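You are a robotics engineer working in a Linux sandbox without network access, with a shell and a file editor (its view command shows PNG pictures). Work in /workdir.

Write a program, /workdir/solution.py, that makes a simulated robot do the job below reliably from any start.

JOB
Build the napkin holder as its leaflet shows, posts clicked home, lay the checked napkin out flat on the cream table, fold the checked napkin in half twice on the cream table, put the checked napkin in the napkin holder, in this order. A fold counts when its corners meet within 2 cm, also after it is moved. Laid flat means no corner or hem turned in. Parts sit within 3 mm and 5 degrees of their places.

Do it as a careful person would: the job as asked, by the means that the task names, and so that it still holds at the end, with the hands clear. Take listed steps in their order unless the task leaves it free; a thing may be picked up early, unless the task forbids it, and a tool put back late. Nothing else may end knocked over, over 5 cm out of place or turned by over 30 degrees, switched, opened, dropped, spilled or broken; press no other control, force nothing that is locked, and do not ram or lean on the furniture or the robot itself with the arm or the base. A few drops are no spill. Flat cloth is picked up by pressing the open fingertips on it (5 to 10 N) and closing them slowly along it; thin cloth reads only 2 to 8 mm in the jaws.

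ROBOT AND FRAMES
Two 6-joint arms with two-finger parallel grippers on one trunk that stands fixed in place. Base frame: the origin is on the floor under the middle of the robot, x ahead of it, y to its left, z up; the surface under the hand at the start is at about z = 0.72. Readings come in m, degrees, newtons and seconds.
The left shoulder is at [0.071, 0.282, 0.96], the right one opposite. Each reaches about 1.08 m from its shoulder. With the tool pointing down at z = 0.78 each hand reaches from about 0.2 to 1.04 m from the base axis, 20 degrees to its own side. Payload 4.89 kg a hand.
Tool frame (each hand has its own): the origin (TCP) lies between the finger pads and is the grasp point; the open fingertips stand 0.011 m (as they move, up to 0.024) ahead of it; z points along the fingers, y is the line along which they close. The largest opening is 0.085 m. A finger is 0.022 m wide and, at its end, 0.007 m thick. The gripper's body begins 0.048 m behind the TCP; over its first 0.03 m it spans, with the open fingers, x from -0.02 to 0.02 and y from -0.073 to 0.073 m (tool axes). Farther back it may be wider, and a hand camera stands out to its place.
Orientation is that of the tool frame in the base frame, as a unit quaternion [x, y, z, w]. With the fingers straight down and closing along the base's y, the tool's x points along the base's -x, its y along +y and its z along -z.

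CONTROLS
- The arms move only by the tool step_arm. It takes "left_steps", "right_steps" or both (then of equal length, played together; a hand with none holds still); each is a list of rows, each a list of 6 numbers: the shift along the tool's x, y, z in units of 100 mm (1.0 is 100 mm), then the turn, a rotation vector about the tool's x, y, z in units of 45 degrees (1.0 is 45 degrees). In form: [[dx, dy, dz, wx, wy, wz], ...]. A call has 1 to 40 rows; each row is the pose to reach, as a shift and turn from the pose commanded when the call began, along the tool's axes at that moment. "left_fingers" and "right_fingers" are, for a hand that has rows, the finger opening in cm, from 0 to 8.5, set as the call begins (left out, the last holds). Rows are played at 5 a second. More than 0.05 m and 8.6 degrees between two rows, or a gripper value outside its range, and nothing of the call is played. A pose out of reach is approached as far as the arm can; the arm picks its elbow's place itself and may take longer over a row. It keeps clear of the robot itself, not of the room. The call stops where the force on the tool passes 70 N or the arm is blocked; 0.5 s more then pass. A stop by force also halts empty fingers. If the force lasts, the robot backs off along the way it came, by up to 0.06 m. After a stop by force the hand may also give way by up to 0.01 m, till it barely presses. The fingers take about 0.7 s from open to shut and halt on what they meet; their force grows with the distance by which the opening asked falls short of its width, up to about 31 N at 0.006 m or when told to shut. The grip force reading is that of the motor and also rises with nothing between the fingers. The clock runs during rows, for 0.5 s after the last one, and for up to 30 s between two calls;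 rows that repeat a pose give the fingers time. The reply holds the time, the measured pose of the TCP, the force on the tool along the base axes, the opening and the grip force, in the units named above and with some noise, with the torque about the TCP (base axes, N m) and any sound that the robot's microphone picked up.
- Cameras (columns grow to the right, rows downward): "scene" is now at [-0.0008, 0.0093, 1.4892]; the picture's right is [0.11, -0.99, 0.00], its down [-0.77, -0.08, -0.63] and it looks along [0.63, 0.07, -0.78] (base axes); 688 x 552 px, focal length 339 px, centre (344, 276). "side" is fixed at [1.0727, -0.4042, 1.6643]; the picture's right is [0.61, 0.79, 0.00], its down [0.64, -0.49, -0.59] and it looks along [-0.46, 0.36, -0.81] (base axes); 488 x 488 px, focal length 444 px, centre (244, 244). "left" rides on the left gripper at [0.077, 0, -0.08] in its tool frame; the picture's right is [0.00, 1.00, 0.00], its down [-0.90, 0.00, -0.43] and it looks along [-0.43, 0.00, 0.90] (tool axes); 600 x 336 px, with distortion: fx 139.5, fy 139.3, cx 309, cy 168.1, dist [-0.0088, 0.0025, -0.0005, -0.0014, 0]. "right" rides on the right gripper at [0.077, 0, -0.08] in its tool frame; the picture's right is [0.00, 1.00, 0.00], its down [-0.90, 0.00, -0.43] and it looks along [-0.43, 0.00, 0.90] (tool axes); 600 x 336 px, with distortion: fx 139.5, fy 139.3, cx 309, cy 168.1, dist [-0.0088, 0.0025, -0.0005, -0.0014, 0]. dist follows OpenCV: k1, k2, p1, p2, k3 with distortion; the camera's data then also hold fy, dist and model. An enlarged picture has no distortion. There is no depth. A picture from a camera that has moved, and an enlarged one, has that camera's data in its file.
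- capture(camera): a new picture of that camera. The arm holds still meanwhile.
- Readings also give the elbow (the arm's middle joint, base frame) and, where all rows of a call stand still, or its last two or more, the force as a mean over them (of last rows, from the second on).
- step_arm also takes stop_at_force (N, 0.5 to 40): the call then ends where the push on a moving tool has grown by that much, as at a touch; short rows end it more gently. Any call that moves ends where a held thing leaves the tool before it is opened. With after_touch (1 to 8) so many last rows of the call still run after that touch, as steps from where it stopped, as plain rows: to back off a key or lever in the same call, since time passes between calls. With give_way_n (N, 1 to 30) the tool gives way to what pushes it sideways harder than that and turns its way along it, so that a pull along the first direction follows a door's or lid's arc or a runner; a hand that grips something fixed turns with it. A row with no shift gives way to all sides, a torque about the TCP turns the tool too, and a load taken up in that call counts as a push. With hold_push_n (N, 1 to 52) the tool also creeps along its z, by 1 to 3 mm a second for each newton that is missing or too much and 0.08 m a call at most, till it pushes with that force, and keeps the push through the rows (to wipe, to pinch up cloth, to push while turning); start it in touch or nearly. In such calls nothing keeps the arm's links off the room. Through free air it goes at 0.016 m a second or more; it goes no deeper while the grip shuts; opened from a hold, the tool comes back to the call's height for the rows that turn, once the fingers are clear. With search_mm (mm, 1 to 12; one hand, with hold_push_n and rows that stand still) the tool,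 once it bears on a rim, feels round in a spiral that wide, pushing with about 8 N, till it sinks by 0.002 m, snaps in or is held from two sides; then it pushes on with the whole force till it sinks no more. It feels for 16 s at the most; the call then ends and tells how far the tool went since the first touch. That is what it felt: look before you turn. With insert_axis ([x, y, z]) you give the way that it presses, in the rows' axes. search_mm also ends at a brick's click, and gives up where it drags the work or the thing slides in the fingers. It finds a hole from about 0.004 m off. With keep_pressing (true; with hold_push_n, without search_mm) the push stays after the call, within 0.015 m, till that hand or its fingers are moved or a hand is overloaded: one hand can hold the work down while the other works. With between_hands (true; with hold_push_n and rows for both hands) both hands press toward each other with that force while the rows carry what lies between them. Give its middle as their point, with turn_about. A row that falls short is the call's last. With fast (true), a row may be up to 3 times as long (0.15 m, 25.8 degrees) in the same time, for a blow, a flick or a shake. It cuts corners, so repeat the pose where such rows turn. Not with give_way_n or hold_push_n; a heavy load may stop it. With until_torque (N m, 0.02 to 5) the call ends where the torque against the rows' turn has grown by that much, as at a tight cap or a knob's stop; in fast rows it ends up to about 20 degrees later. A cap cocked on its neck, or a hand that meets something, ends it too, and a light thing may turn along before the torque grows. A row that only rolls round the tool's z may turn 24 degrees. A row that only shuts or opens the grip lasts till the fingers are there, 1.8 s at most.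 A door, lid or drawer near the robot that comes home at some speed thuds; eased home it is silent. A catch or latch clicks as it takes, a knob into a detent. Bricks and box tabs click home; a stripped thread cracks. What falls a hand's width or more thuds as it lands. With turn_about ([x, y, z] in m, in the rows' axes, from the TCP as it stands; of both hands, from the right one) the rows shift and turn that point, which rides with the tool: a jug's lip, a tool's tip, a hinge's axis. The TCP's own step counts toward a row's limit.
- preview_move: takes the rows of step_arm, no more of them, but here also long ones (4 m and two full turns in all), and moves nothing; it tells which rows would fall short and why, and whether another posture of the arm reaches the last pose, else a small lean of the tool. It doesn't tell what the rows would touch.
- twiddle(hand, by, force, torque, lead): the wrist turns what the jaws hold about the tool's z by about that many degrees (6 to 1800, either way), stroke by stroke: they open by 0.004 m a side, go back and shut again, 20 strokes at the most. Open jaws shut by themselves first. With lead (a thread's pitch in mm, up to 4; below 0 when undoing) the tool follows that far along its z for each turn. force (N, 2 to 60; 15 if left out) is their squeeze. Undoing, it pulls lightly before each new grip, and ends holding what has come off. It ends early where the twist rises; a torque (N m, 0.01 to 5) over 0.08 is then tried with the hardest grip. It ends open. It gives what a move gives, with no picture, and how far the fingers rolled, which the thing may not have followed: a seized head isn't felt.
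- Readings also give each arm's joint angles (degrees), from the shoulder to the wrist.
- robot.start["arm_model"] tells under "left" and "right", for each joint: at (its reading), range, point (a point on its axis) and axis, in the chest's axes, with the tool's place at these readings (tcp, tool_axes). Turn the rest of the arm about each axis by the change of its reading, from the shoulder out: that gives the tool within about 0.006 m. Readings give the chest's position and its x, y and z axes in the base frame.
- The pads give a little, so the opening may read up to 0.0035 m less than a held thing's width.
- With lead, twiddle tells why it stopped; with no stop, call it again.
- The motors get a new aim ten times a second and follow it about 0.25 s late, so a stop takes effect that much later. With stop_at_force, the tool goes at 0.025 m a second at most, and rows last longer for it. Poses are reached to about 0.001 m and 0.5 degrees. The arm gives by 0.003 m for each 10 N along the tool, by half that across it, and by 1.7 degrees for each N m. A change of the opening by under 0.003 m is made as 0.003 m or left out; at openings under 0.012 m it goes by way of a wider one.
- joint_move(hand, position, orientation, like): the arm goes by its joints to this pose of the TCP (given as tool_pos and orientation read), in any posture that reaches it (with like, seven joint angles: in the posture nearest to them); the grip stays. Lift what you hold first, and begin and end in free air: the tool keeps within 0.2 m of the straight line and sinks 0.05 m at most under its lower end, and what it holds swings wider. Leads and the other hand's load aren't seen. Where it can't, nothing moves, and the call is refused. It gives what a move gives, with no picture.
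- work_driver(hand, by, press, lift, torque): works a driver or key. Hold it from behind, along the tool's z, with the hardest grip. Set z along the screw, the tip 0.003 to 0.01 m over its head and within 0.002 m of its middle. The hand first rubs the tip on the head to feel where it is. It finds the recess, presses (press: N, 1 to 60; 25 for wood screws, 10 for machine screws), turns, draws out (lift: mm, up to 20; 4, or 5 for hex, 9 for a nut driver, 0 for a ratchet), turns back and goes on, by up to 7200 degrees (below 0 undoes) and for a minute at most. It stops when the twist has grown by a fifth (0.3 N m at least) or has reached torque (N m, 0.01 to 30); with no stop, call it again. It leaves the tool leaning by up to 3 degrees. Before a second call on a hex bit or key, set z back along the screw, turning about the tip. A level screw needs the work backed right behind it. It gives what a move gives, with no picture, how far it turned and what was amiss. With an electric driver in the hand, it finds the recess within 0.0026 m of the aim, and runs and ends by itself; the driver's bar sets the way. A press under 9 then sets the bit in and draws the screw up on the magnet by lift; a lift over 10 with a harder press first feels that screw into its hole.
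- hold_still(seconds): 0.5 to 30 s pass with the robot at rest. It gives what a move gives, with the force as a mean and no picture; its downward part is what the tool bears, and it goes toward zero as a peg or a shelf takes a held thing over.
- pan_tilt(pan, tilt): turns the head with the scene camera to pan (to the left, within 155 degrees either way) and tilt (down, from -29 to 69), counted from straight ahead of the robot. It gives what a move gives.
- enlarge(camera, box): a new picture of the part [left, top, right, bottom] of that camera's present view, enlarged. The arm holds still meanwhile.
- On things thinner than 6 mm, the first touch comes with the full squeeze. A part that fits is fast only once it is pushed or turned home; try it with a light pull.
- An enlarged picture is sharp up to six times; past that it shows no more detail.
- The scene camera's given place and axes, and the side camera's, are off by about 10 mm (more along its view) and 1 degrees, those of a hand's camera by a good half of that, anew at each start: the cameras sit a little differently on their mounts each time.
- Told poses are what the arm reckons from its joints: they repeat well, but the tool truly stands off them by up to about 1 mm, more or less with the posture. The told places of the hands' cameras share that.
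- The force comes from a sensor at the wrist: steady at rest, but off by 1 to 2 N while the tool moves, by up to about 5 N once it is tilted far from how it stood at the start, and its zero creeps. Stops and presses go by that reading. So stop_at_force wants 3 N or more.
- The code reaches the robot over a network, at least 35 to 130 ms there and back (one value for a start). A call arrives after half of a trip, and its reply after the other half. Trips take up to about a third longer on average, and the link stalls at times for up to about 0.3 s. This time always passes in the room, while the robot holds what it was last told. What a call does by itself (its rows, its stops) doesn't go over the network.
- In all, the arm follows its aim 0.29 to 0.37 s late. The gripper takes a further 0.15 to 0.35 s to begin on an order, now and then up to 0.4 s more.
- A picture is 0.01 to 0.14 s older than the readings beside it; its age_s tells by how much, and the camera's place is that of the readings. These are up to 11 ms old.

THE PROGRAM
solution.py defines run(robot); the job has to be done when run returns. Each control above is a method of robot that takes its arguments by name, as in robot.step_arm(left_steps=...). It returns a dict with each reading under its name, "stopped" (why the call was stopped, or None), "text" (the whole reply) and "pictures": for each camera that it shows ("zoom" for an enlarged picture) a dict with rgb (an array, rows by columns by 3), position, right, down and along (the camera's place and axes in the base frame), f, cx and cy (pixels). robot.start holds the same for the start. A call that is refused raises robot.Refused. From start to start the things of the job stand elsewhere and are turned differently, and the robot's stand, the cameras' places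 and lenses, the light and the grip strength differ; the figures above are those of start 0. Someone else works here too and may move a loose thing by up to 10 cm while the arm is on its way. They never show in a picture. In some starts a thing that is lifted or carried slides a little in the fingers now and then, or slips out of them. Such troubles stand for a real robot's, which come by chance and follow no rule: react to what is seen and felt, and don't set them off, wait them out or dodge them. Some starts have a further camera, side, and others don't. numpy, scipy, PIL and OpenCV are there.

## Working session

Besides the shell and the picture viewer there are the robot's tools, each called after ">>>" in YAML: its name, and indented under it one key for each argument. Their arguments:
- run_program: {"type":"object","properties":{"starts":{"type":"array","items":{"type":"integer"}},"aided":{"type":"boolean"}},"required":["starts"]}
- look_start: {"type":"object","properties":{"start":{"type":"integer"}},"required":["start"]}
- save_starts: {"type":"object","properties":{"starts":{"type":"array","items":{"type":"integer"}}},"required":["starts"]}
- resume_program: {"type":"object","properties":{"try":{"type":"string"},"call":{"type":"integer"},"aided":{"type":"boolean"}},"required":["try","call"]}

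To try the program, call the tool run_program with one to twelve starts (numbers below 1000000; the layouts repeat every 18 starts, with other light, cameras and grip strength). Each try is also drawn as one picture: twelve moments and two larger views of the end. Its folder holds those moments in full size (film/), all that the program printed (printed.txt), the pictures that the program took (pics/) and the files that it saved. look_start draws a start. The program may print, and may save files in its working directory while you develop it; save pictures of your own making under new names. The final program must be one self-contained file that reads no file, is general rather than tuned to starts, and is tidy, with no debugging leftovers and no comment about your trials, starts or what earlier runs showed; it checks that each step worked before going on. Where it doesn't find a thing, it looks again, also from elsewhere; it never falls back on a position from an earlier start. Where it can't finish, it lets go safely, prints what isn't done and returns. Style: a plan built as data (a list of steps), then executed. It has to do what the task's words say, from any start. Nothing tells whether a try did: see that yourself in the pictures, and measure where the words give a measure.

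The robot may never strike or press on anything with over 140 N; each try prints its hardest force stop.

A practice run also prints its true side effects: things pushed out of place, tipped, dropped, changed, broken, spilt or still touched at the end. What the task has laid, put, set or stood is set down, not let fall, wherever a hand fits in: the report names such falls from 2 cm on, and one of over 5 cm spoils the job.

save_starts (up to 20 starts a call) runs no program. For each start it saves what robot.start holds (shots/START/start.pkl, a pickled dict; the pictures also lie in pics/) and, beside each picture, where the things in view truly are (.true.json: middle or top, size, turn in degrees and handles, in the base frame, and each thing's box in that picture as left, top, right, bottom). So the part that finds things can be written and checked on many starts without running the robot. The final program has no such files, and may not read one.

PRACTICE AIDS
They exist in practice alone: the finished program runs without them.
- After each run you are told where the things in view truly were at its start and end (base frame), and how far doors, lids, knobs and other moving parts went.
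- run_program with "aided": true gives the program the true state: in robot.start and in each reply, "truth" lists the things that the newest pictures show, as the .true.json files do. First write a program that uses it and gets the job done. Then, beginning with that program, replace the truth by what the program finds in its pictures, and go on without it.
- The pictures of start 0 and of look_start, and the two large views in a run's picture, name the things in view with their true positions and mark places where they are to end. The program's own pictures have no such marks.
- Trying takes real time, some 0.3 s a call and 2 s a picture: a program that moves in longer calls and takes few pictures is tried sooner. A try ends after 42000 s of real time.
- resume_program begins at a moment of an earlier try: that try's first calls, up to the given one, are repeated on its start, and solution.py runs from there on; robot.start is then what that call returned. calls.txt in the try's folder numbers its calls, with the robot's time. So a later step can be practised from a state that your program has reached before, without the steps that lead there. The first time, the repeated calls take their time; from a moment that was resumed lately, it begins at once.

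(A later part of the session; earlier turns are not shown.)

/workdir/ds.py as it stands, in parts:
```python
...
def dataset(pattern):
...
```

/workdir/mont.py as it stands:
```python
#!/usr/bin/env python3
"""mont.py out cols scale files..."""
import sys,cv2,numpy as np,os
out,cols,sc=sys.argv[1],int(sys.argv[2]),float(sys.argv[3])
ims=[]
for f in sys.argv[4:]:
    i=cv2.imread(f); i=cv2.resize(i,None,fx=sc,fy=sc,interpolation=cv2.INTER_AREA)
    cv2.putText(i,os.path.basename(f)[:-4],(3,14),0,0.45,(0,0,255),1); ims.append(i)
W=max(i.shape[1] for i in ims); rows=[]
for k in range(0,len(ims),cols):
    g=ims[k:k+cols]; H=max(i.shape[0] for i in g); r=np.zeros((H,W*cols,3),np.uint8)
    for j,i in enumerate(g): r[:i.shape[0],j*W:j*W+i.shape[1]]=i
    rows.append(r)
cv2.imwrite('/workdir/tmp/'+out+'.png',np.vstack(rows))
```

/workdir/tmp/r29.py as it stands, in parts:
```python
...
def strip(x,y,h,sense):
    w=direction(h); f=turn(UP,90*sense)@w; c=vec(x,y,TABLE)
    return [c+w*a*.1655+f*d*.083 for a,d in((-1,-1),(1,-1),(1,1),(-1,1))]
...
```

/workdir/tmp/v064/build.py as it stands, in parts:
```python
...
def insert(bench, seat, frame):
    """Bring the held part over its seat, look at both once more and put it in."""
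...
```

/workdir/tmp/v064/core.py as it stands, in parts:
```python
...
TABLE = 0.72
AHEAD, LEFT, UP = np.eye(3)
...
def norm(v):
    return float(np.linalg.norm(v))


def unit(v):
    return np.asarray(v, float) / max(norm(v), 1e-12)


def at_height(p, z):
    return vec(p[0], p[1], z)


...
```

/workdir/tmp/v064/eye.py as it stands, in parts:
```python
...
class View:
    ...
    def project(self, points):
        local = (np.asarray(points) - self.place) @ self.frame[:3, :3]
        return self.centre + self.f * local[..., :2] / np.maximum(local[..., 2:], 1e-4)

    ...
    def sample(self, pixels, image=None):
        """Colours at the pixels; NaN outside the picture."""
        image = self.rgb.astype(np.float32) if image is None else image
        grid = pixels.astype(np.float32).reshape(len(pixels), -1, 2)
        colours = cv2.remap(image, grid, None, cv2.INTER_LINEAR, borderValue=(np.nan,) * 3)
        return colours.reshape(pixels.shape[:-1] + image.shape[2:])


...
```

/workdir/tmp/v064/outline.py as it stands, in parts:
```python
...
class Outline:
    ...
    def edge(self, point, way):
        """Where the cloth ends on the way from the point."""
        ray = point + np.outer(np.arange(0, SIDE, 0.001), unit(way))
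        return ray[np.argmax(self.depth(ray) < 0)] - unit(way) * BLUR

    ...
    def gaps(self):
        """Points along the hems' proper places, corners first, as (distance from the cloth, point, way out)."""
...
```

```bash
cd /workdir; cat st.py | head -60; cat ds.py | head -40
```

```text
"recorded state -> bench"
import sys; sys.path.insert(0,'/workdir')
import ds,types,time,pickle,cv2,glob
from ds import *
G=load('core','eye','fit','find','outline','bench','build','hands','room','flat','fold'); G['variant']=lambda n,o:o[0]; G['note']=lambda *a:None; ds.g.update(G); globals().update(G)
S0=pickle.load(open('/workdir/shots/0/start.pkl','rb'))
def bench_of(s):
    if isinstance(s,str): s=pickle.load(open(s,'rb'))
    b=Bench(types.SimpleNamespace(start=S0))
    b.table,b.holder,b.spot,b.trail=s['table'],s['holder'],s['spot'],s['trail']; b.back,b.back_end=s['back']; b.fitted={k:(POST if k[0]=='post' else SLAT) for k in SEATS}
    b.hems=s.get('more',{}).get('hems',[])
    return b
def layouts():
    "one bench per layout"
    out={s%18:bench_of(sorted(glob.glob(f'/workdir/runs/062_start{s}/d*_state.pk'))[0]) for s in range(84,96)}
    for f in sorted(glob.glob('/workdir/runs/0[6-9]*_start*/'),reverse=True):
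        k=int(f.split('start')[1].split('/')[0].split('_')[0])%18; p=sorted(glob.glob(f+'d*_state.pk'))
        if k not in out and p:
            try: out[k]=bench_of(p[0])
            except Exception: pass
    return dict(sorted(out.items()))
def synth(c,yaw,a=.331,b=.331):
    plan=Plan(c,.45,.002,TABLE+.003); L=(plan.grid()-c)@turn(UP,yaw); m=(abs(L[...,0])<a/2+.002)&(abs(L[...,1])<b/2+.002)
    return Outline(plan,m,m&((abs(wrap(L[...,0],.083))<.003)|(abs(wrap(L[...,1],.083))<.003))&(np.abs(L[...,:2]).max(-1)<.162)&(np.abs(L[...,:2]).min(-1)<.12))
"""dev: dataset of traced napkins"""
from lib import *
import numpy as np,cv2,glob,pickle,os
g=load('core','eye','fit','find','outline')
def dataset(pattern):
    out=[]
    for f in sorted(glob.glob(pattern)):
        try: s=pickle.load(open(f.replace('_cloth.pkl','_state.pk'),'rb'))
        except Exception: continue
        if s['middle'] is None or s['truth'] is None: continue
        v,_=reload_view(g,f)
        H=np.linalg.inv(s['holder']) if s['holder'] is not None else None
        n,whole=g['trace'](v,g['at_height'](s['middle'],.732 if np.abs(g['apply'](H,s['middle'])[:2]).max()<.127 else .72),lambda p:(g['inside'](s['table'],p)>-0.02)&~((p[...,0]>s['back'][0]+.01)&(p[...,1]<s['back'][1]-.03)))
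        if n is None or not whole: continue
        out.append((f.split('/')[-2][1:]+':'+os.path.basename(f)[1:4],n,v,np.array(s['truth']['own_corners']),s))
    return out
def ortho(n,v,half=0.21,k=1.5):
    im=np.nan_to_num(n.plan.draw(v,v.rgb.astype(np.float32))); c=n.plan.cells(n.middle).astype(int); h=int(half/n.plan.cell)
    im=cv2.resize(np.ascontiguousarray(im[c[0]-h:c[0]+h,c[1]-h:c[1]+h][::-1,::-1]),None,fx=k,fy=k,interpolation=cv2.INTER_CUBIC).clip(0,255).astype(np.uint8)
    px=lambda p:tuple(((c+h-1-n.plan.cells(p))[::-1]*k+k/2).astype(int).tolist())
    return im,px
```

```bash
cd /workdir; cat > tmp/sp.py <<'E'
import sys; sys.path.insert(0,'/workdir')
from st import *
import re
ims=[]
for d in sorted(glob.glob('runs/06[234]_*')):
    last=None
    for l in open(d+'/log.txt'):
        m=re.search(r'>> cloth (\d+)',l)
        if m: last=int(m[1])
        if re.search(r'STEP fold the napkin in half \d',l):
            for name,n,v,c,s in dataset(f'{d}/d{last:03d}_cloth.pkl'):
                c=c.copy(); c[:,2]=TABLE+.002
                u=np.linspace(-.06,1.06,371)
                P=(c[0]*(1-u)[:,None]+c[1]*u[:,None])[None]*(1-u)[:,None,None]+(c[3]*(1-u)[:,None]+c[2]*u[:,None])[None]*u[:,None,None]
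                im=np.nan_to_num(v.sample(v.project(P))); ims.append(im/im.reshape(-1,3).max(0)*255)
            break
M=np.mean(ims,0); print(len(ims))
cv2.imwrite('tmp/m1.png',cv2.resize(np.hstack([M,ims[-1],ims[-4]])[:,:,::-1].astype(np.uint8),None,fx=1.3,fy=1.3))
for ax in (0,1):
    p=np.median(M[...,0],ax); b=np.median(M[...,2]-M[...,0],ax)
    for k in (20,103,185,268,351): print(ax,k-20,p[k-12:k+13:2].round().astype(int),b[k-12:k+13:2].round().astype(int) if k in(20,351) else '')
E
python3 tmp/sp.py
```

```text
22
0 0 [211 210 210 206 202 196 188 178 161 138 118  98  92] [-37 -37 -36 -34 -28 -19  -6   9  25  39  52  62  67]
0 83 [ 93  94  97 104 120 139 154 167 159 136 116  98  94] 
0 165 [ 94  94  94  96 102 120 145 161 168 154 128 110  98] 
0 248 [ 94  94  93  94  98 112 134 157 166 159 138 117  99] 
0 331 [ 91  91  91  92  98 115 141 174 199 209 215 216 217] [ 70  70  69  66  57  42  22   0 -21 -32 -37 -38 -38]
1 0 [207 207 206 204 202 196 186 174 160 139 116 100  91] [-37 -37 -36 -34 -29 -20  -7   8  23  37  51  60  65]
1 83 [ 90  91  91  96 111 130 159 168 162 141 116  97  92] 
1 165 [ 92  92  92  93  98 112 143 173 174 159 131 109  99] 
1 248 [ 94  94  95  95  98 110 137 169 178 166 139 112 102] 
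1 331 [ 95  95  95  96 102 122 152 183 205 215 220 222 223] [ 73  72  71  68  61  44  19  -5 -23 -32 -36 -38 -38]
```

View /workdir/tmp/m1.png

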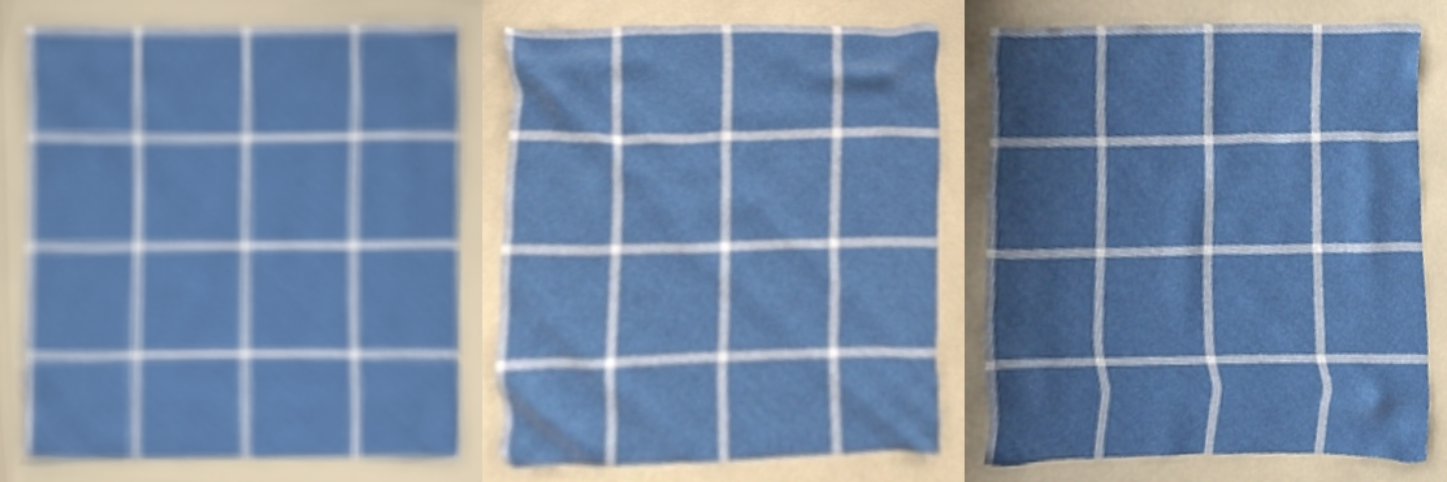

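```bash
cd /workdir
for s in 108 109 110 114 115 117 118 119; do echo "== $s"; awk '/STEP lay the/{on=1} /STEP fold the/{exit} on' runs/064_start$s/log.txt | grep -E '>> (cloth|plan|sweep|TROUBLE)' | sed -E 's/   >> //; s/cloth ([0-9]+) #[0-9]+ a=([0-9.]+) box=\S+( gap=(\S+))? open.* z=(.*)/c\1 \2 \4 \5/; s/^plan (\S+) .* (\S+) push.*/\n\1 \2:/; s/^plan turn (\S+).*/T\1/; s/^sweep.*\), \(.*/SS/; s/^sweep.*/S/; s/TROUBLE.*/!/' | tr '\n' ' ' | sed 's/  \(cone\|tri\|sq\)/\n  \1/g; s/, /,/g'; echo; done
```

```text
== 108
c82 0.234  [1,5,27,1]
  cone b: c83 0.354  [1,2,18,1]
  tri bb: c84 0.449  [1,5,9,1] T134 T134 T134 c85 0.436  [-38,5,5,1]
  sq bd: !
  sq bb: c87 0.932 0.031 [1,1,5,10] SS S S S S SS c88 0.957 0.016 [1,1,7,10] c89 0.957 0.013 [1,1,7,10] S S c90 0.963 0.019 [1,1,7,10] 
== 109
c76 0.212  [1,1,25,2]
  cone b: c77 0.290  [13,1,1,1]
  tri bb: c78 0.425  [1,1,1,3] T136 T136 T136 c79 0.416  [1,-6,1,3]
  sq bd: c80 0.809 0.046 [1,5,1,2] T102 c81 0.822 0.048 [1,4,1,6]
  sq dd: c82 0.894 0.042 [1,1,1,1] T87 c83 0.903 0.051 [1,1,1,-6]
  sq dd: c84 0.978 0.016 [1,4,2,3] SS c85 0.986 0.009 [1,7,2,3] 
== 110
c87 0.220  [18,3,36,1]
  cone b: c88 0.445  [1,3,5,1]
  tri bb: c89 0.455  [1,17,1,2] T-136 T-136 T-136 c90 0.462  [1,11,1,-18]
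  sq db: c91 0.911 0.035 [6,1,8,1] S S S SS S c92 0.911 0.036 [7,1,1,1] c93 0.914 0.026 [7,1,1,1] T166 T166 c94 0.917 0.032 [7,1,1,1]
  sq dd: c95 0.919 0.027 [9,1,1,1] SS S S S c96 0.920 0.029 [10,4,1,1] T-2 c97 0.912 0.028 [8,1,1,1] T-92 c98 0.918 0.029 [9,1,1,1]
  sq dd: c99 0.924 0.025 [2,1,3,1] S S S S S c100 0.921 0.031 [4,1,1,1] T90 c101 0.927 0.035 [4,1,0,1]
  sq dd: c102 0.981 0.029 [6,1,1,1] S S c103 1.004 0.022 [6,1,1,1] T-3 c104 0.990 0.026 [5,1,1,1]
  sq dd: 
== 114
c71 0.216  [1,1,18,1]
  cone b: c72 0.332  [3,3,3,1]
  tri bb: c73 0.464  [13,8,1,1]
  sq db: !
  sq bb: c75 0.478  [1,1,1,1]
  cone b: c76 0.303  [4,1,6,1]
  tri bb: c77 0.420  [23,6,1,11]
  sq bd: !
  sq bb: !
  sq bd: !
  sq bb: c81 0.850 0.059 [1,9,19,2]
  sq dd: c82 0.947 0.031 [2,1,15,1] SS SS c83 0.982 0.013 [1,5,14,1] S c84 0.987 0.007 [1,5,14,1] 
== 115
c82 0.201  [2,1,26,2]
  cone b: c83 0.394  [1,4,2,9]
  tri bb: c84 0.507  [1,10,4,4]
  sq bd: c85 0.964 0.031 [1,2,11,12] S S S c86 0.995 0.013 [1,2,11,11] SS c87 0.981 0.011 [1,2,11,15] 
== 117
c68 0.161  [11,4,19,1]
  cone b: c69 0.423  [1,8,1,3]
  tri bb: c70 0.492  [5,1,1,1]
  sq db: c71 0.896 0.031 [1,6,1,17]
  sq dd: ! c72 0.423  [1,1,13,12]
  cone b: c73 0.395  [9,1,3,1]
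  cone b: c74 0.388  [1,1,5,1]
  cone b: !
  cone b: !
  tri bb: c77 0.557  [8,25,3,1]
  sq db: c78 0.945 0.026 [3,13,1,10] SS S SS c79 0.990 0.005 [2,9,1,10] 
== 118
c95 0.165  [15,2,45,1]
  cone b: c96 0.277  [1,1,1,1]
  cone b: c97 0.453  [8,1,1,1]
  tri bb: c98 0.491  [1,7,4,1] T-132 T-132 ! c99 0.485  [1,16,4,-39]
  sq db: c100 0.835 0.070 [1,1,2,1] T-98 c101 0.800 0.082 [1,6,3,1]
  sq dd: c102 0.882 0.030 [1,1,5,4] T-92 c103 0.883 0.039 [1,1,4,4]
  sq dd: c104 0.884 0.042 [1,1,3,2] T178 T178 c105 0.888 0.033 [1,1,3,4]
  sq dd: c106 0.908 0.029 [1,1,4,10] SS S S S S c107 0.915 0.028 [1,1,1,9] T-100 c108 0.923 0.021 [0,1,1,9]
  sq dd: c109 0.906 0.027 [5,1,3,3] SS SS S c110 0.890 0.044 [-5,1,1,8]
  sq dd: 
== 119
c72 0.258  [3,3,1,1]
  cone b: c73 0.518  [1,1,1,1]
  tri bb: c74 0.469  [2,1,4,1] T-145 T-145 ! c75 0.462  [3,1,-32,1]
  sq db: !
  sq bb: c77 0.900 0.040 [1,1,1,11] S SS c78 0.949 0.020 [5,1,1,11] S SS c79 1.000 0.010 [2,1,1,10] 
```

```bash
cd /workdir; cat > tmp/cz.py <<'E'
"corner heights after square rounds by how the corner was held; history of each raised corner"
import sys,re,glob,collections,numpy as np
S=collections.defaultdict(list)
for run in sys.argv[1:]:
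  for d in sorted(glob.glob(f'runs/{run}_*')):
    cur=None; z=None; ops=[]
    for l in open(d+'/log.txt'):
        if l.startswith('#'):
            m=re.search(r'\| l (\[.*?\]).*\| r (\[.*?\])',l)
            if m: hands=np.array([eval(m[1]),eval(m[2])])*1000
            continue
        l=l[6:].strip()
        m=re.match(r'plan (cone|tri|sq) .* (\w+) push',l)
        if m: cur=dict(h=m[2],z0=z) if m[1]=='sq' else None
        m=re.match(r'laid o (\S+) (\[\[.*?\]\])',l)
        if m and cur: cur['c']=np.array(eval(m[2]),float); cur['hands']=hands; cur.setdefault('o',[]).append(float(m[1]))
        m=re.match(r'cloth (\d+) .*a=(\S+) .* z=(\[.*\])',l)
        if m:
            z=eval(m[3])
            if cur and 'c' in cur and float(m[2])>.75:
                for k in range(4):
                    dd=np.linalg.norm(cur['hands'][:,:2]-cur['c'][k,:2],axis=1); j=dd.argmin()
                    how=cur['h'][j] if dd[j]<70 else 'free'
                    S[how,k%2].append((z[k],int(cur['c'][k,2]),int(dd[j])) if how!='free' else (z[k],cur['z0'][k]))
            cur=None
for k,v in sorted(S.items()): print(k,len(v),str(sorted(v)).replace(', ',',').replace('),(',' '))
E
python3 tmp/cz.py 063 064
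```

```text
('b', 0) 8 [(1,2,9 1,6,21 1,6,23 1,13,30 5,4,18 5,8,30 7,20,37 19,11,32)]
('b', 1) 22 [(1,1,34 1,2,36 1,7,0 1,7,25 1,9,28 1,10,22 1,15,22 1,23,15 1,23,42 1,34,29 2,16,20 4,15,35 4,19,21 4,27,22 6,20,29 6,35,20 8,28,32 9,15,36 12,12,15 13,31,11 18,9,28 23,25,13)]
('d', 0) 80 [(1,0,1 1,0,2 1,0,3 1,0,11 1,0,14 1,0,15 1,0,15 1,0,19 1,1,6 1,1,12 1,1,13 1,1,13 1,1,13 1,1,14 1,1,15 1,1,16 1,1,17 1,1,18 1,1,20 1,1,22 1,1,24 1,1,25 1,1,27 1,1,29 1,1,38 1,1,52 1,3,36 1,4,1 1,4,31 1,8,27 1,8,35 1,9,28 2,1,12 2,1,20 2,1,20 2,1,21 2,1,23 2,1,24 2,2,19 2,7,22 2,9,20 3,1,13 3,1,15 3,1,18 3,1,22 3,1,34 3,3,20 3,7,19 3,16,24 4,0,4 4,0,5 4,9,19 4,12,22 5,0,24 5,1,23 5,11,32 6,1,20 6,1,21 6,1,22 6,4,22 7,2,18 8,2,24 8,6,23 8,8,16 9,1,14 9,1,18 9,4,20 9,9,21 10,1,18 11,3,16 11,11,8 12,3,23 12,4,20 12,8,29 12,11,24 12,13,19 13,6,21 13,8,21 15,9,19 17,7,12)]
('d', 1) 66 [(1,1,8 1,1,16 1,1,17 1,1,17 1,1,17 1,1,18 1,1,18 1,1,18 1,1,18 1,1,18 1,1,18 1,1,18 1,1,18 1,1,18 1,1,18 1,1,18 1,1,18 1,1,18 1,1,18 1,1,19 1,1,19 1,1,19 1,1,19 1,1,20 1,1,20 1,1,20 1,1,20 1,1,21 1,1,22 1,1,22 1,1,22 1,1,23 1,1,23 1,1,24 1,1,26 2,1,17 2,1,17 2,1,17 2,1,17 2,1,18 2,1,18 2,1,23 2,1,26 3,1,18 3,1,18 3,1,18 3,1,20 3,1,23 3,4,26 4,1,17 4,1,18 4,1,19 4,1,28 5,1,15 5,1,18 5,1,23 6,1,18 6,1,18 7,1,17 7,5,7 9,1,18 9,2,29 11,3,2 11,8,23 12,5,11 16,12,16)]
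('free', 0) 88 [(1,-38 1,-32 1,-2 1,0 1,0 1,1 1,1 1,1 1,1 1,1 1,1 1,1 1,1 1,1 1,1 1,1 1,1 1,1 1,1 1,1 1,1 1,1 1,1 1,1 1,1 1,1 1,1 1,1 1,1 1,1 1,1 1,1 1,1 1,1 1,1 1,2 1,2 1,2 1,2 1,3 1,3 1,4 1,8 1,8 1,11 1,23 2,1 2,1 2,1 2,1 2,3 2,4 3,1 3,1 3,1 3,2 3,3 3,4 3,5 4,1 4,1 4,2 4,4 4,4 5,-27 5,0 6,1 6,7 7,10 8,6 8,6 10,1 10,6 10,10 11,11 11,11 12,12 12,13 13,11 13,13 14,12 14,12 14,13 14,21 15,15 15,19 18,16 24,3)]
('free', 1) 88 [(-4,15 0,1 0,1 0,2 1,-87 1,-82 1,-62 1,-39 1,-39 1,-23 1,-18 1,-14 1,-9 1,-4 1,0 1,1 1,1 1,1 1,1 1,1 1,1 1,1 1,1 1,1 1,1 1,1 1,1 1,1 1,1 1,1 1,1 1,1 1,1 1,1 1,1 1,1 1,1 1,1 1,1 1,1 1,1 1,1 1,1 1,1 1,2 1,4 1,4 1,4 1,4 1,5 1,6 1,6 1,8 1,8 1,9 1,9 1,15 2,1 2,10 2,11 3,-6 3,1 3,4 4,-55 4,3 4,15 5,-6 6,1 6,9 8,1 9,6 9,7 10,1 10,1 10,1 10,4 11,1 11,10 12,-14 12,12 13,12 17,1 17,17 17,17 17,18 18,19 19,1 20,23)]
```

```bash
cd /workdir; a=runs/064_start110; b=runs/064_start118; ./mont.py m1 5 0.56 $a/c091.jpg $a/c095.jpg $a/c099.jpg $a/c102.jpg $a/c104.jpg $b/c100.jpg $b/c102.jpg $b/c104.jpg $b/c106.jpg $b/c109.jpg
```

```text
(no output)
```

View /workdir/tmp/m1.png

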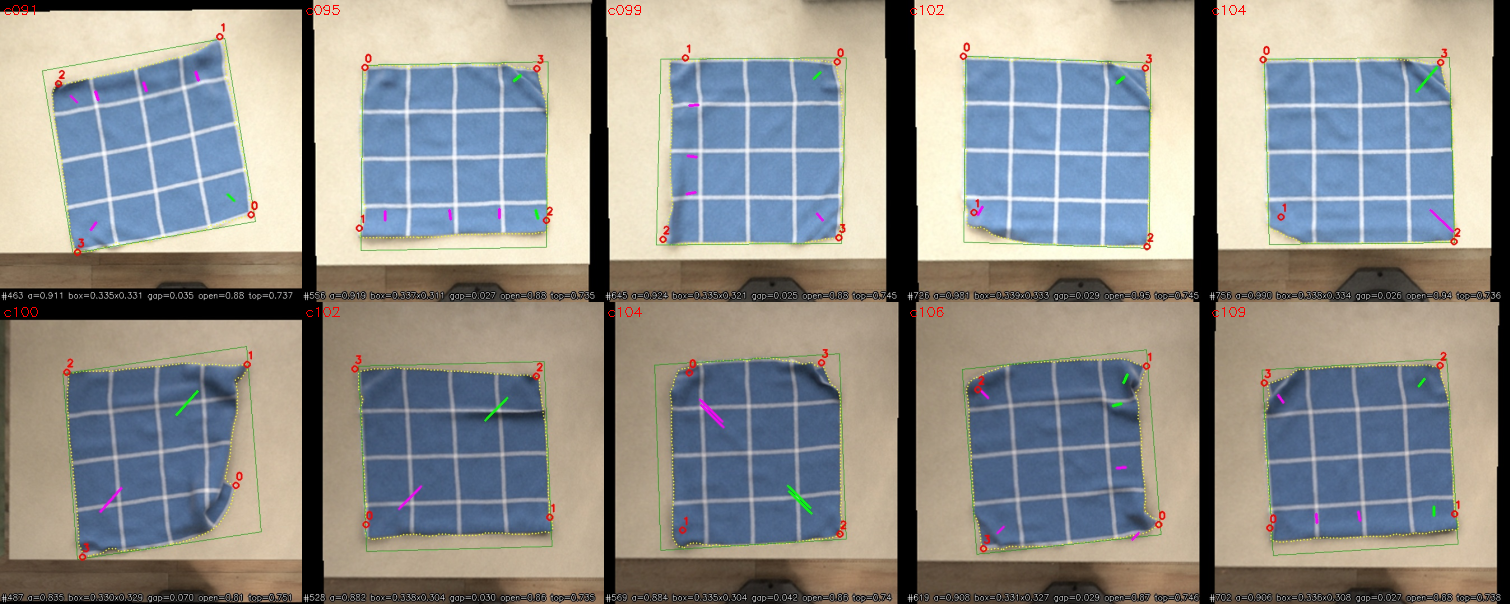

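```bash
cd /workdir; cat > tmp/cg.py <<'E'
"shortfall (mm) of held corners after a square round and after the sweeps"
import sys; sys.path.insert(0,'/workdir')
from st import *
import re,collections
S=collections.defaultdict(list)
def short(d,n):
    for name,o,v,c,s in dataset(f'{d}/d{n:03d}_cloth.pkl'):
        return [int(1000*np.linalg.norm((o.corners-p)[:,:2],axis=1).min()) for p in c]
for run in sys.argv[1:]:
  for d in sorted(glob.glob(f'runs/{run}_*')):
    cur=None
    def close():
        if cur and cur.get('pics') and 'c' in cur:
            a,b=short(d,cur['pics'][0]),short(d,cur['pics'][-1])
            for k in range(4):
                dd=np.linalg.norm(cur['hands'][:,:2]-cur['c'][k,:2],axis=1); j=dd.argmin()
                if dd[j]<70 and a and b: S[cur['h'][j],k%2].append(f"{d[-3:]}:{cur['pics'][0]}[{dd[j]:.0f}]={a[k]}"+(f">{b[k]}" if len(cur['pics'])>1 else ''))
    for l in open(d+'/log.txt'):
        if l.startswith('#'):
            m=re.search(r'\| l (\[.*?\]).*\| r (\[.*?\])',l)
            if m: hands=np.array([eval(m[1]),eval(m[2])])*1000
            continue
        l=l[6:].strip()
        m=re.match(r'plan (cone|tri|sq) .* (\w+) push',l)
        if m or l.startswith(('STEP','plan turn')): close(); cur=dict(h=m[2]) if m and m[1]=='sq' else None
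        m=re.match(r'laid o (\S+) (\[\[.*?\]\])',l)
        if m and cur: cur['c']=np.array(eval(m[2]),float); cur['hands']=hands
        m=re.match(r'cloth (\d+) .*a=(\S+) .* z=(\[.*\])',l)
        if m and cur and float(m[2])>.85: cur.setdefault('pics',[]).append(int(m[1]))
for k,v in sorted(S.items()): print(k,len(v),' '.join(v))
E
python3 tmp/cg.py 063 064
```

```text
('b', 0) 5 101:72[22]=12 104:69[10]=4>8 104:89[31]=12 108:87[18]=32>3 119:77[24]=36>2
('b', 1) 14 101:72[30]=9 101:82[26]=37 104:69[33]=13>8 t97:76[29]=34>7 t98:72[13]=32 108:87[1]=10>5 110:91[30]=9>50 111:77[23]=46 112:80[16]=36>13 113:86[22]=1>0 115:85[15]=20>10 117:71[20]=34 117:78[12]=35>6 119:77[37]=5>2
('d', 0) 69 100:73[22]=3 100:98[24]=24 100:100[18]=18>7 101:82[32]=16 101:84[5]=6 102:74[17]=10>1 103:76[21]=1>4 103:79[39]=5>3 103:83[15]=2>8 104:71[21]=9>8 104:73[23]=3>2 104:76[15]=9>5 104:78[23]=5>4 104:80[29]=13>15 104:83[33]=7>1 104:85[20]=10 104:91[21]=17>8 104:93[35]=3>7 104:95[22]=11>1 105:80[20]=6>51 105:83[6]=41>20 105:86[3]=2 106:74[1]=70 106:75[21]=16>13 106:78[23]=13>0 106:81[20]=7>6 106:83[13]=13>1 106:85[19]=14>5 106:87[17]=7>4 106:89[12]=50>36 106:91[21]=16>4 106:93[24]=26>32 106:95[22]=13>6 106:99[19]=14>14 106:101[22]=4>2 107:72[36]=4>3 t96:70[14]=23>28 t96:73[13]=11>11 t96:76[16]=4>2 t96:90[21]=11>11 t96:94[21]=0 t97:76[13]=13>2 t98:72[18]=8 t98:73[1]=39>5 t98:97[13]=12>25 t98:100[30]=75>76 t98:103[27]=9>16 t99:72[19]=31 t99:73[13]=11>5 t99:101[20]=14>4 109:82[27]=82 109:84[30]=10>4 110:91[17]=37>39 110:95[19]=6>5 110:99[25]=7>0 110:102[23]=3>1 111:77[23]=12 111:79[22]=14>1 112:80[22]=17>4 113:86[13]=15>0 114:82[21]=8>5 115:85[8]=34>9 116:73[36]=25>5 117:71[14]=24 117:78[24]=2>4 118:102[24]=30 118:104[14]=63 118:106[4]=51>5 118:109[19]=16>7
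('d', 1) 60 100:73[18]=7 100:98[18]=50 100:100[2]=47>41 101:84[27]=2 102:74[19]=11>4 103:76[24]=32>9 103:79[17]=4>5 103:83[19]=2>37 104:71[21]=30>29 104:73[16]=12>9 104:76[20]=33>36 104:78[18]=11>7 104:80[18]=10>4 104:83[17]=20>18 104:85[19]=26 104:89[29]=12 104:91[19]=13>13 104:93[23]=20>13 104:95[18]=14>5 105:80[24]=10>18 105:83[20]=10>11 105:86[20]=4 106:74[18]=13 106:75[26]=4>7 106:78[19]=8>3 106:81[17]=5>2 106:83[18]=11>4 106:85[18]=18>5 106:87[19]=7>4 106:89[19]=17>8 106:91[19]=11>3 106:93[18]=9>15 106:95[19]=20>7 106:99[18]=25>11 106:101[19]=13>4 107:72[18]=13>1 t96:70[18]=7>1 t96:73[22]=6>13 t96:76[17]=4>2 t96:90[18]=32>4 t96:94[17]=9 t98:73[19]=7>4 t98:97[8]=43>14 t98:100[24]=16>12 t98:103[17]=17>14 t99:72[19]=56 t99:73[21]=7>3 t99:101[9]=19>8 109:82[23]=7 109:84[20]=5>1 110:95[22]=22>22 110:99[23]=61>60 110:102[19]=12>13 111:79[17]=15>2 114:82[19]=25>12 116:73[24]=22>0 118:102[28]=9 118:104[23]=36 118:106[27]=22>23 118:109[20]=23>4
```

```bash
cd /workdir; sed -n 1,175p src/bench.py; grep -h "robot's body" runs/06*_*/log.txt | cut -c1-420 | head -8
```

```text
# ---------------------------------------------------------------- the work place and the ways through it

def block(middle, half, axes=None):
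    return pose(middle, axes), np.asarray(half, float)


def block_of(shape, frame):
    return frame @ pose(shape.middle), shape.half


def room_around(balls, blocks):
    """The least distance between balls, rows of (middle, radius), and blocks."""
    frames, halves = np.array([b[0] for b in blocks]), np.array([b[1] for b in blocks])
    beyond = np.abs((balls[:, :3] - frames[:, None, :3, 3]) @ frames[:, :3, :3]) - halves[:, None]
    return float((np.linalg.norm(np.maximum(beyond, 0), axis=2) + np.minimum(beyond.max(2), 0) - balls[:, 3]).min())


@functools.cache
def hand_balls(opening):
    """Balls that fill the hand and its camera; the larger ones are oversized to keep them farther off."""
    tip, y = tip_reach(opening), opening / 2
    half = [(x, y + 0.0035, tip - z, 0.0035) for x in (-0.008, 0, 0.008) for z in (0.003, 0.011)]
    half += [(x, y + 0.007, tip - z, 0.007) for x in (-0.004, 0.004) for z in (0.021, 0.033)]
    half += [(0, y + 0.016, tip - 0.052, 0.016), (0, 0.045 + opening / 8, -0.064, 0.024), (0, 0.015, -0.068, 0.024)]
    middle = [(0, 0, -0.105, 0.048), (0, 0, -0.15, 0.052), (0, 0, -0.2, 0.055), (0.083, 0, -0.09, 0.027)]
    return np.array(half + [(x, -y, z, r) for x, y, z, r in half] + middle)


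class Part:
    def __init__(self, shape, frame):
        self.shape, self.frame = shape, frame

    @property
    def place(self):
        return self.frame[:3, 3]


class Load:
    """A part in a hand: `frame` is its frame in the tool's, `origin` where it was taken from."""

    def __init__(self, part, hand, grip, place):
        self.shape, self.origin, self.hand, self.grip = part.shape, part.frame, hand, grip
        self.frame = pose(place * (1, 0, 1), grip.frame[:3, :3].T)

    def tool(self, frame):
        """The tool pose that puts the part in that frame."""
        return frame @ np.linalg.inv(self.frame)


class Bench:
    """What is known of the table and the things on it; moves the hands past them."""

    def __init__(self, robot):
        self.rig = Rig(robot)
        self.eyes = {hand: Eye(self.rig, hand) for hand in HANDS}
        self.holder = self.table = self.heap = self.load = None
        self.back, self.back_end = 2.0, 2.0
        self.spot = self.berth = self.napkin = self.seen = self.trail = None
        self.hems, self.pinches, self.rounds, self.missed = [], [], [], []
        self.turns, self.nearly, self.flipped = 0, 0, False
        self.fitted, self.loose, self.clicked = {}, [], set()

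    def things(self, skip=None):
        """The plate and the parts, as (shape, frame)."""
        if self.holder is None:
            return []
        return ([(PLATE, self.holder)] + [(shape, self.holder @ SEATS[seat]) for seat, shape in self.fitted.items()]
                + [(part.shape, part.frame) for part in self.loose if part is not skip])

    def fixtures(self):
        """The table, the robot's stand and trunk, and whatever stands behind the work and beside the table."""
        lean = turn((0, 1, 0), 30)
        blocks = [block((1, 0, TABLE - 1), (2, 2, 1)), block((-0.1, 0, 0.4), (0.28, 0.7, 0.4)), block((-0.2, 0, 0.5), (0.25, 0.06, 1)),
                  block(vec(self.back, self.back_end - 2, TABLE) + lean[:, 0], (1, 2, 0.33), lean)]
        if self.table is not None:
            (near, _, _), (far, left, _) = self.table.min(0), self.table.max(0)
            blocks += [block((near + 1, left + 1.12, TABLE), (1, 1, 0.2)), block((far + 1.01, 0, TABLE + 1.11), (1, 3, 1))]
        return blocks

    def blocks(self, skip=None):
        """All that the hands have to miss: the fixtures and the things."""
        blocks = self.fixtures()
        blocks += [block_of(SLAB if shape is PLATE else shape, frame) for shape, frame in self.things(skip)]
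        if self.holder is not None:
            blocks += [(self.holder @ pose(peg), vec(0.004, 0.004, 0.009)) for peg in PEGS]
        return blocks + ([] if self.heap is None else [self.heap])

    def carries(self, hand):
        return self.load is not None and self.load.hand == hand

    def room(self, hand, tool, opening, blocks, loaded=False):
        """The least distance of hand and wrist from the blocks; below 0 also where the arm can't take the pose."""
        arm = self.rig.arms[hand]
        if arm.margin(tool) < 4:
            return -1.0
        balls = hand_balls(round(opening, 3)).copy()
        if loaded and self.carries(hand):
            balls = np.r_[balls, np.insert(apply(self.load.frame, self.load.shape.hull), 3, 0.009, axis=1)]
        balls[:, :3] = apply(tool, balls[:, :3])
        other_arm = block(arm.root * (1, -1, 1) + (0.09, 0, 0.24), (0.13, 0.14, 0.35))
        return room_around(np.r_[balls, np.c_[arm.solve(tool)[1][2:], np.full(3, 0.075)]], blocks + [other_arm])

    def passable(self, hand, stops, blocks):
        for begin, end in zip(stops, stops[1:]):
            between, angle = self.rig.arms[hand].line(begin, end)
            count = 2 + int(max(norm(end[:3, 3] - begin[:3, 3]) / 0.025, angle / 8))
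            if min(self.room(hand, between(k / count), 0.06, blocks, True) for k in range(1, count)) < 0:
                return False
        return True

    def ways(self, hand, here, goal):
        """The stops between two poses, by ever higher ways; a part is carried low where it can be."""
        arm = self.rig.arms[hand]
        if self.carries(hand):
            yield [here, shifted(goal, UP * (here - goal)[2, 3])]
            yield [here, goal]
        for height in (0.83, 0.92, 1.05):
            first, last = (shifted(frame, UP * max(0, height - frame[2, 3])) for frame in (here, goal))
            yield [first, last]
            out = direction(heading((first + last)[:3, 3] - 2 * arm.root))
            yield [first, pose(at_height(arm.root + out * 0.5, height + 0.05), facing((arm.yaw(first) + arm.yaw(last)) / 2)), last]

    def travel(self, hand, goal, fingers=None, speed=0.24):
        """Up, across and down to the goal, by the lowest way that is free."""
        here, blocks = self.rig.tool(hand), self.blocks()
        stops = next((stops for stops in self.ways(hand, here, goal) if self.passable(hand, stops, blocks)), None)
        if stops is None:
            raise Trouble(f"no free way for the {hand} hand")
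        stops = [b for a, b in zip([here] + stops, stops + [goal]) if not np.allclose(a, b)]
        reply = self.rig.move(hand, *stops or [goal], fingers=fingers, speed=speed)
        if reply["stopped"] or norm(self.rig.place(hand) - goal[:3, 3]) > 0.01:
            raise Trouble(f"the {hand} hand did not get there: {reply['stopped']}")

    def park(self, hand):
        spot = vec(0.33, SIDES[hand] * 0.75, 1.08)
        if norm(self.rig.place(hand) - spot) > 0.05:
            self.travel(hand, pose(spot, facing(SIDES[hand] * 20)))

    def take_over(self, hand):
        """Get the other arm out of this one's way."""
        self.park(other(hand))

    def viewpoint(self, hand, target, distance, yaw=0.0):
        """A pose from which the hand's camera sees the target from as straight above as the arm allows."""
        out, blocks = heading(target - self.rig.arms[hand].root), self.blocks()
        for lean in (-10, 0, 10, 20, 30, 40, 50):
            tool = self.eyes[hand].aim(target, distance, turn(direction(out - 90), lean) @ facing(yaw))
            if self.room(hand, tool, 0.085, blocks) > 0.02:
                return tool
        return None

    def view(self, hand, points, distance, yaw=0.0):
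        """Go and look at the points from above."""
        tool = self.viewpoint(hand, np.mean(points, axis=0), distance, yaw)
        if tool is None:
            raise Trouble(f"the {hand} hand's camera can't get there")
        self.take_over(hand)
        self.travel(hand, tool, fingers=0.085)
        return self.eyes[hand].look(points)

    def nearer_hand(self, place):
        return min(HANDS, key=lambda hand: abs(norm(at_height(place - self.rig.arms[hand].root, 0)) - 0.5))

    def supports(self, middle, half, cell):
        """Points of a grid about `middle` on the table or on the plate."""
        places = Plan(middle, half, cell).grid().reshape(-1, 3)
        places = places[inside(self.table, places) > -0.01]
        on_plate = np.abs(apply(np.linalg.inv(self.holder), places)[:, :2]).max(1) < SLAB.half[0]
        places[on_plate, 2] = self.holder[2, 3]
        return places


def apart(bench, tools):
#57 t=112.3 real=124 step_arm {'right_steps': 24, 'right_fingers': 8.5} | r [0.419, -0.402, 0.8957] F[1.9, -1.4, 1.4] o=0.085 g=0.0 right hand out of reach, approached as far as the arm can: row 18 (row 18: the arm would meet the robot's body; short by 0.027 m and 9.0 degrees)
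#56 t=106.8 real=84 step_arm {'right_steps': 24, 'right_fingers': 8.5} | r [0.4227, -0.3948, 0.8936] F[2.0, -1.3, 1.6] o=0.085 g=0.1 right hand out of reach, approached as far as the arm can: row 18 (row 18: the arm would meet the robot's body; short by 0.018 m and 6.0 degrees)
#57 t=116.5 real=146 step_arm {'right_steps': 24, 'right_fingers': 8.5} | r [0.4233, -0.3962, 0.8916] F[-0.1, -0.9, 1.0] o=0.0851 g=0.2 right hand out of reach, approached as far as the arm can: row 18 (row 18: the arm would meet the robot's body; short by 0.019 m and 6.0 degrees)
#634 t=1245.3 real=2990 step_arm {'left_steps': 40, 'right_steps': 40} | l [0.2516, -0.2114, 0.951] F[0.8, 0.8, -1.0] o=0.0027 g=32.8 | r [0.2518, -0.3202, 0.9512] F[-0.4, 0.6, -0.3] o=0.0027 g=41.0 right hand out of reach, approached as far as the arm can: row 35 (row 35: the arm would meet the robot's body; short by 0.004 m and 0.0 degrees)
```

```bash
cd /workdir; cat > tmp/wb.py <<'E'
import sys; sys.path.insert(0,'/workdir')
from st import *
import re
def feats(n,v,way):
    across=np.cross(UP,way); reach=np.ptp(n.rim@across)
    E=np.array([n.edge(n.middle+across*reach*k,way) for k in np.linspace(-.4,.4,25)])
    P=E[:,None]-np.outer(np.arange(-.012,.0201,.001),way)
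    c=np.nanmedian(v.sample(v.project(P)),0); t,b=c[0],c[-1]
    w=c[:,2]-(b[2]+(t[2]-b[2])*(c[:,0]-b[0])/(t[0]-b[0]))
    L=np.log(c+12)
    return np.array([w.sum()/b[2], (L[12:20,0].mean()-L[-1,0]), L[10:18,2].mean()-L[-1,2], L[12:20,0].mean()])
for d in sorted(glob.glob('runs/06[234]_*')):
    last=None; seen=set()
    for l in open(d+'/log.txt'):
        m=re.search(r'>> cloth (\d+)',l)
        if m: last=int(m[1])
        m=re.search(r'STEP fold the napkin in half( again)?',l)
        if m and last not in seen:
            seen.add(last)
            for name,n,v,c,s in dataset(f'{d}/d{last:03d}_cloth.pkl'):
                for j,k in ((1,3),(3,1)):
                    w=at_height(c[0]-c[j]+c[k]-c[2],0)
                    if norm(w)>.5: print(name,'strip' if m[1] else 'flat ',(feats(n,v,unit(w))-feats(n,v,-unit(w))).round(2))
E
python3 tmp/wb.py > tmp/wb.txt; python3 - <<'E'
import numpy as np
for k in ('flat','strip'):
    A=np.array([[float(x) for x in l[l.index('[')+1:-2].split()] for l in open('/workdir/tmp/wb.txt') if k in l])
    print(k,len(A),'mean',A.mean(0).round(2),'sd',A.std(0).round(2),'wrong',(A<=0).sum(0),'min',A.min(0))
E
```

```text
flat 56 mean [0.69 0.29 0.14 0.25] sd [2.95 0.09 0.07 0.23] wrong [2 2 1 5] min [-20.43  -0.06  -0.05  -0.56]
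strip 34 mean [-4.69  0.39  0.18  0.28] sd [23.96  0.12  0.07  0.25] wrong [6 1 1 2] min [-127.94    0.      0.     -0.4 ]
```

```bash
cd /workdir; cat > tmp/hg.py <<'E'
"mid-hem gaps before and after sweeps"
import sys; sys.path.insert(0,'/workdir')
from st import *
import re
def mids(d,n):
    for name,o,v,c,s in dataset(f'{d}/d{n:03d}_cloth.pkl'):
        g=o.gaps(); return o,s,[(np.mean([g[4*j+k][0] for j in (3,4,5)]),g[16+k][1],min(g[8+k][0],g[24+k][0])) for k in range(4)]
for run in sys.argv[1:]:
  for d in sorted(glob.glob(f'runs/{run}_*')):
    last=None; swept=False; h=''
    for l in open(d+'/log.txt'):
        l=l[6:].strip()
        if l.startswith('sweep'): swept=True
        if l.startswith('plan'): swept=False
        m=re.match(r'plan (cone|tri|sq) .* (\w+) push',l)
        if m: h=m[2]
        m=re.match(r'cloth (\d+) ',l)
        if m:
            if swept:
                a,b=mids(d,last),mids(d,int(m[1]))
                for g,p,side in a[2] if a and b else ():
                    if g>.011:
                        t=unit(p-a[0].middle)@a[1]['trail'] if a[1]['trail'] is not None else np.nan
                        print(d[5:],last,h,'trail' if t>.7 else 'held' if t<-.7 else 'side',round(1000*g),'->',round(1000*min(b[2],key=lambda q:norm(q[1]-p))[0]))
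            last,swept=int(m[1]),False
E
python3 tmp/hg.py 063 064
```

```text
063_start104 69 bb held 12 -> 1
063_start106 75 dd trail 21 -> 4
063_start96 90 dd side 25 -> -2
063_start97 76 bd held 19 -> -1
064_start110 95 dd trail 23 -> 24
064_start110 99 dd side 21 -> 22
064_start111 83 dd side 24 -> 3
064_start113 89 db side 30 -> 13
064_start113 90 db side 13 -> -3
064_start115 89 bd held 16 -> 4
064_start115 89 bd trail 12 -> -2
064_start118 106 dd side 22 -> 23
064_start118 109 dd trail 22 -> 31
064_start119 77 bb side 14 -> 6
064_start119 77 bb held 18 -> 2
```

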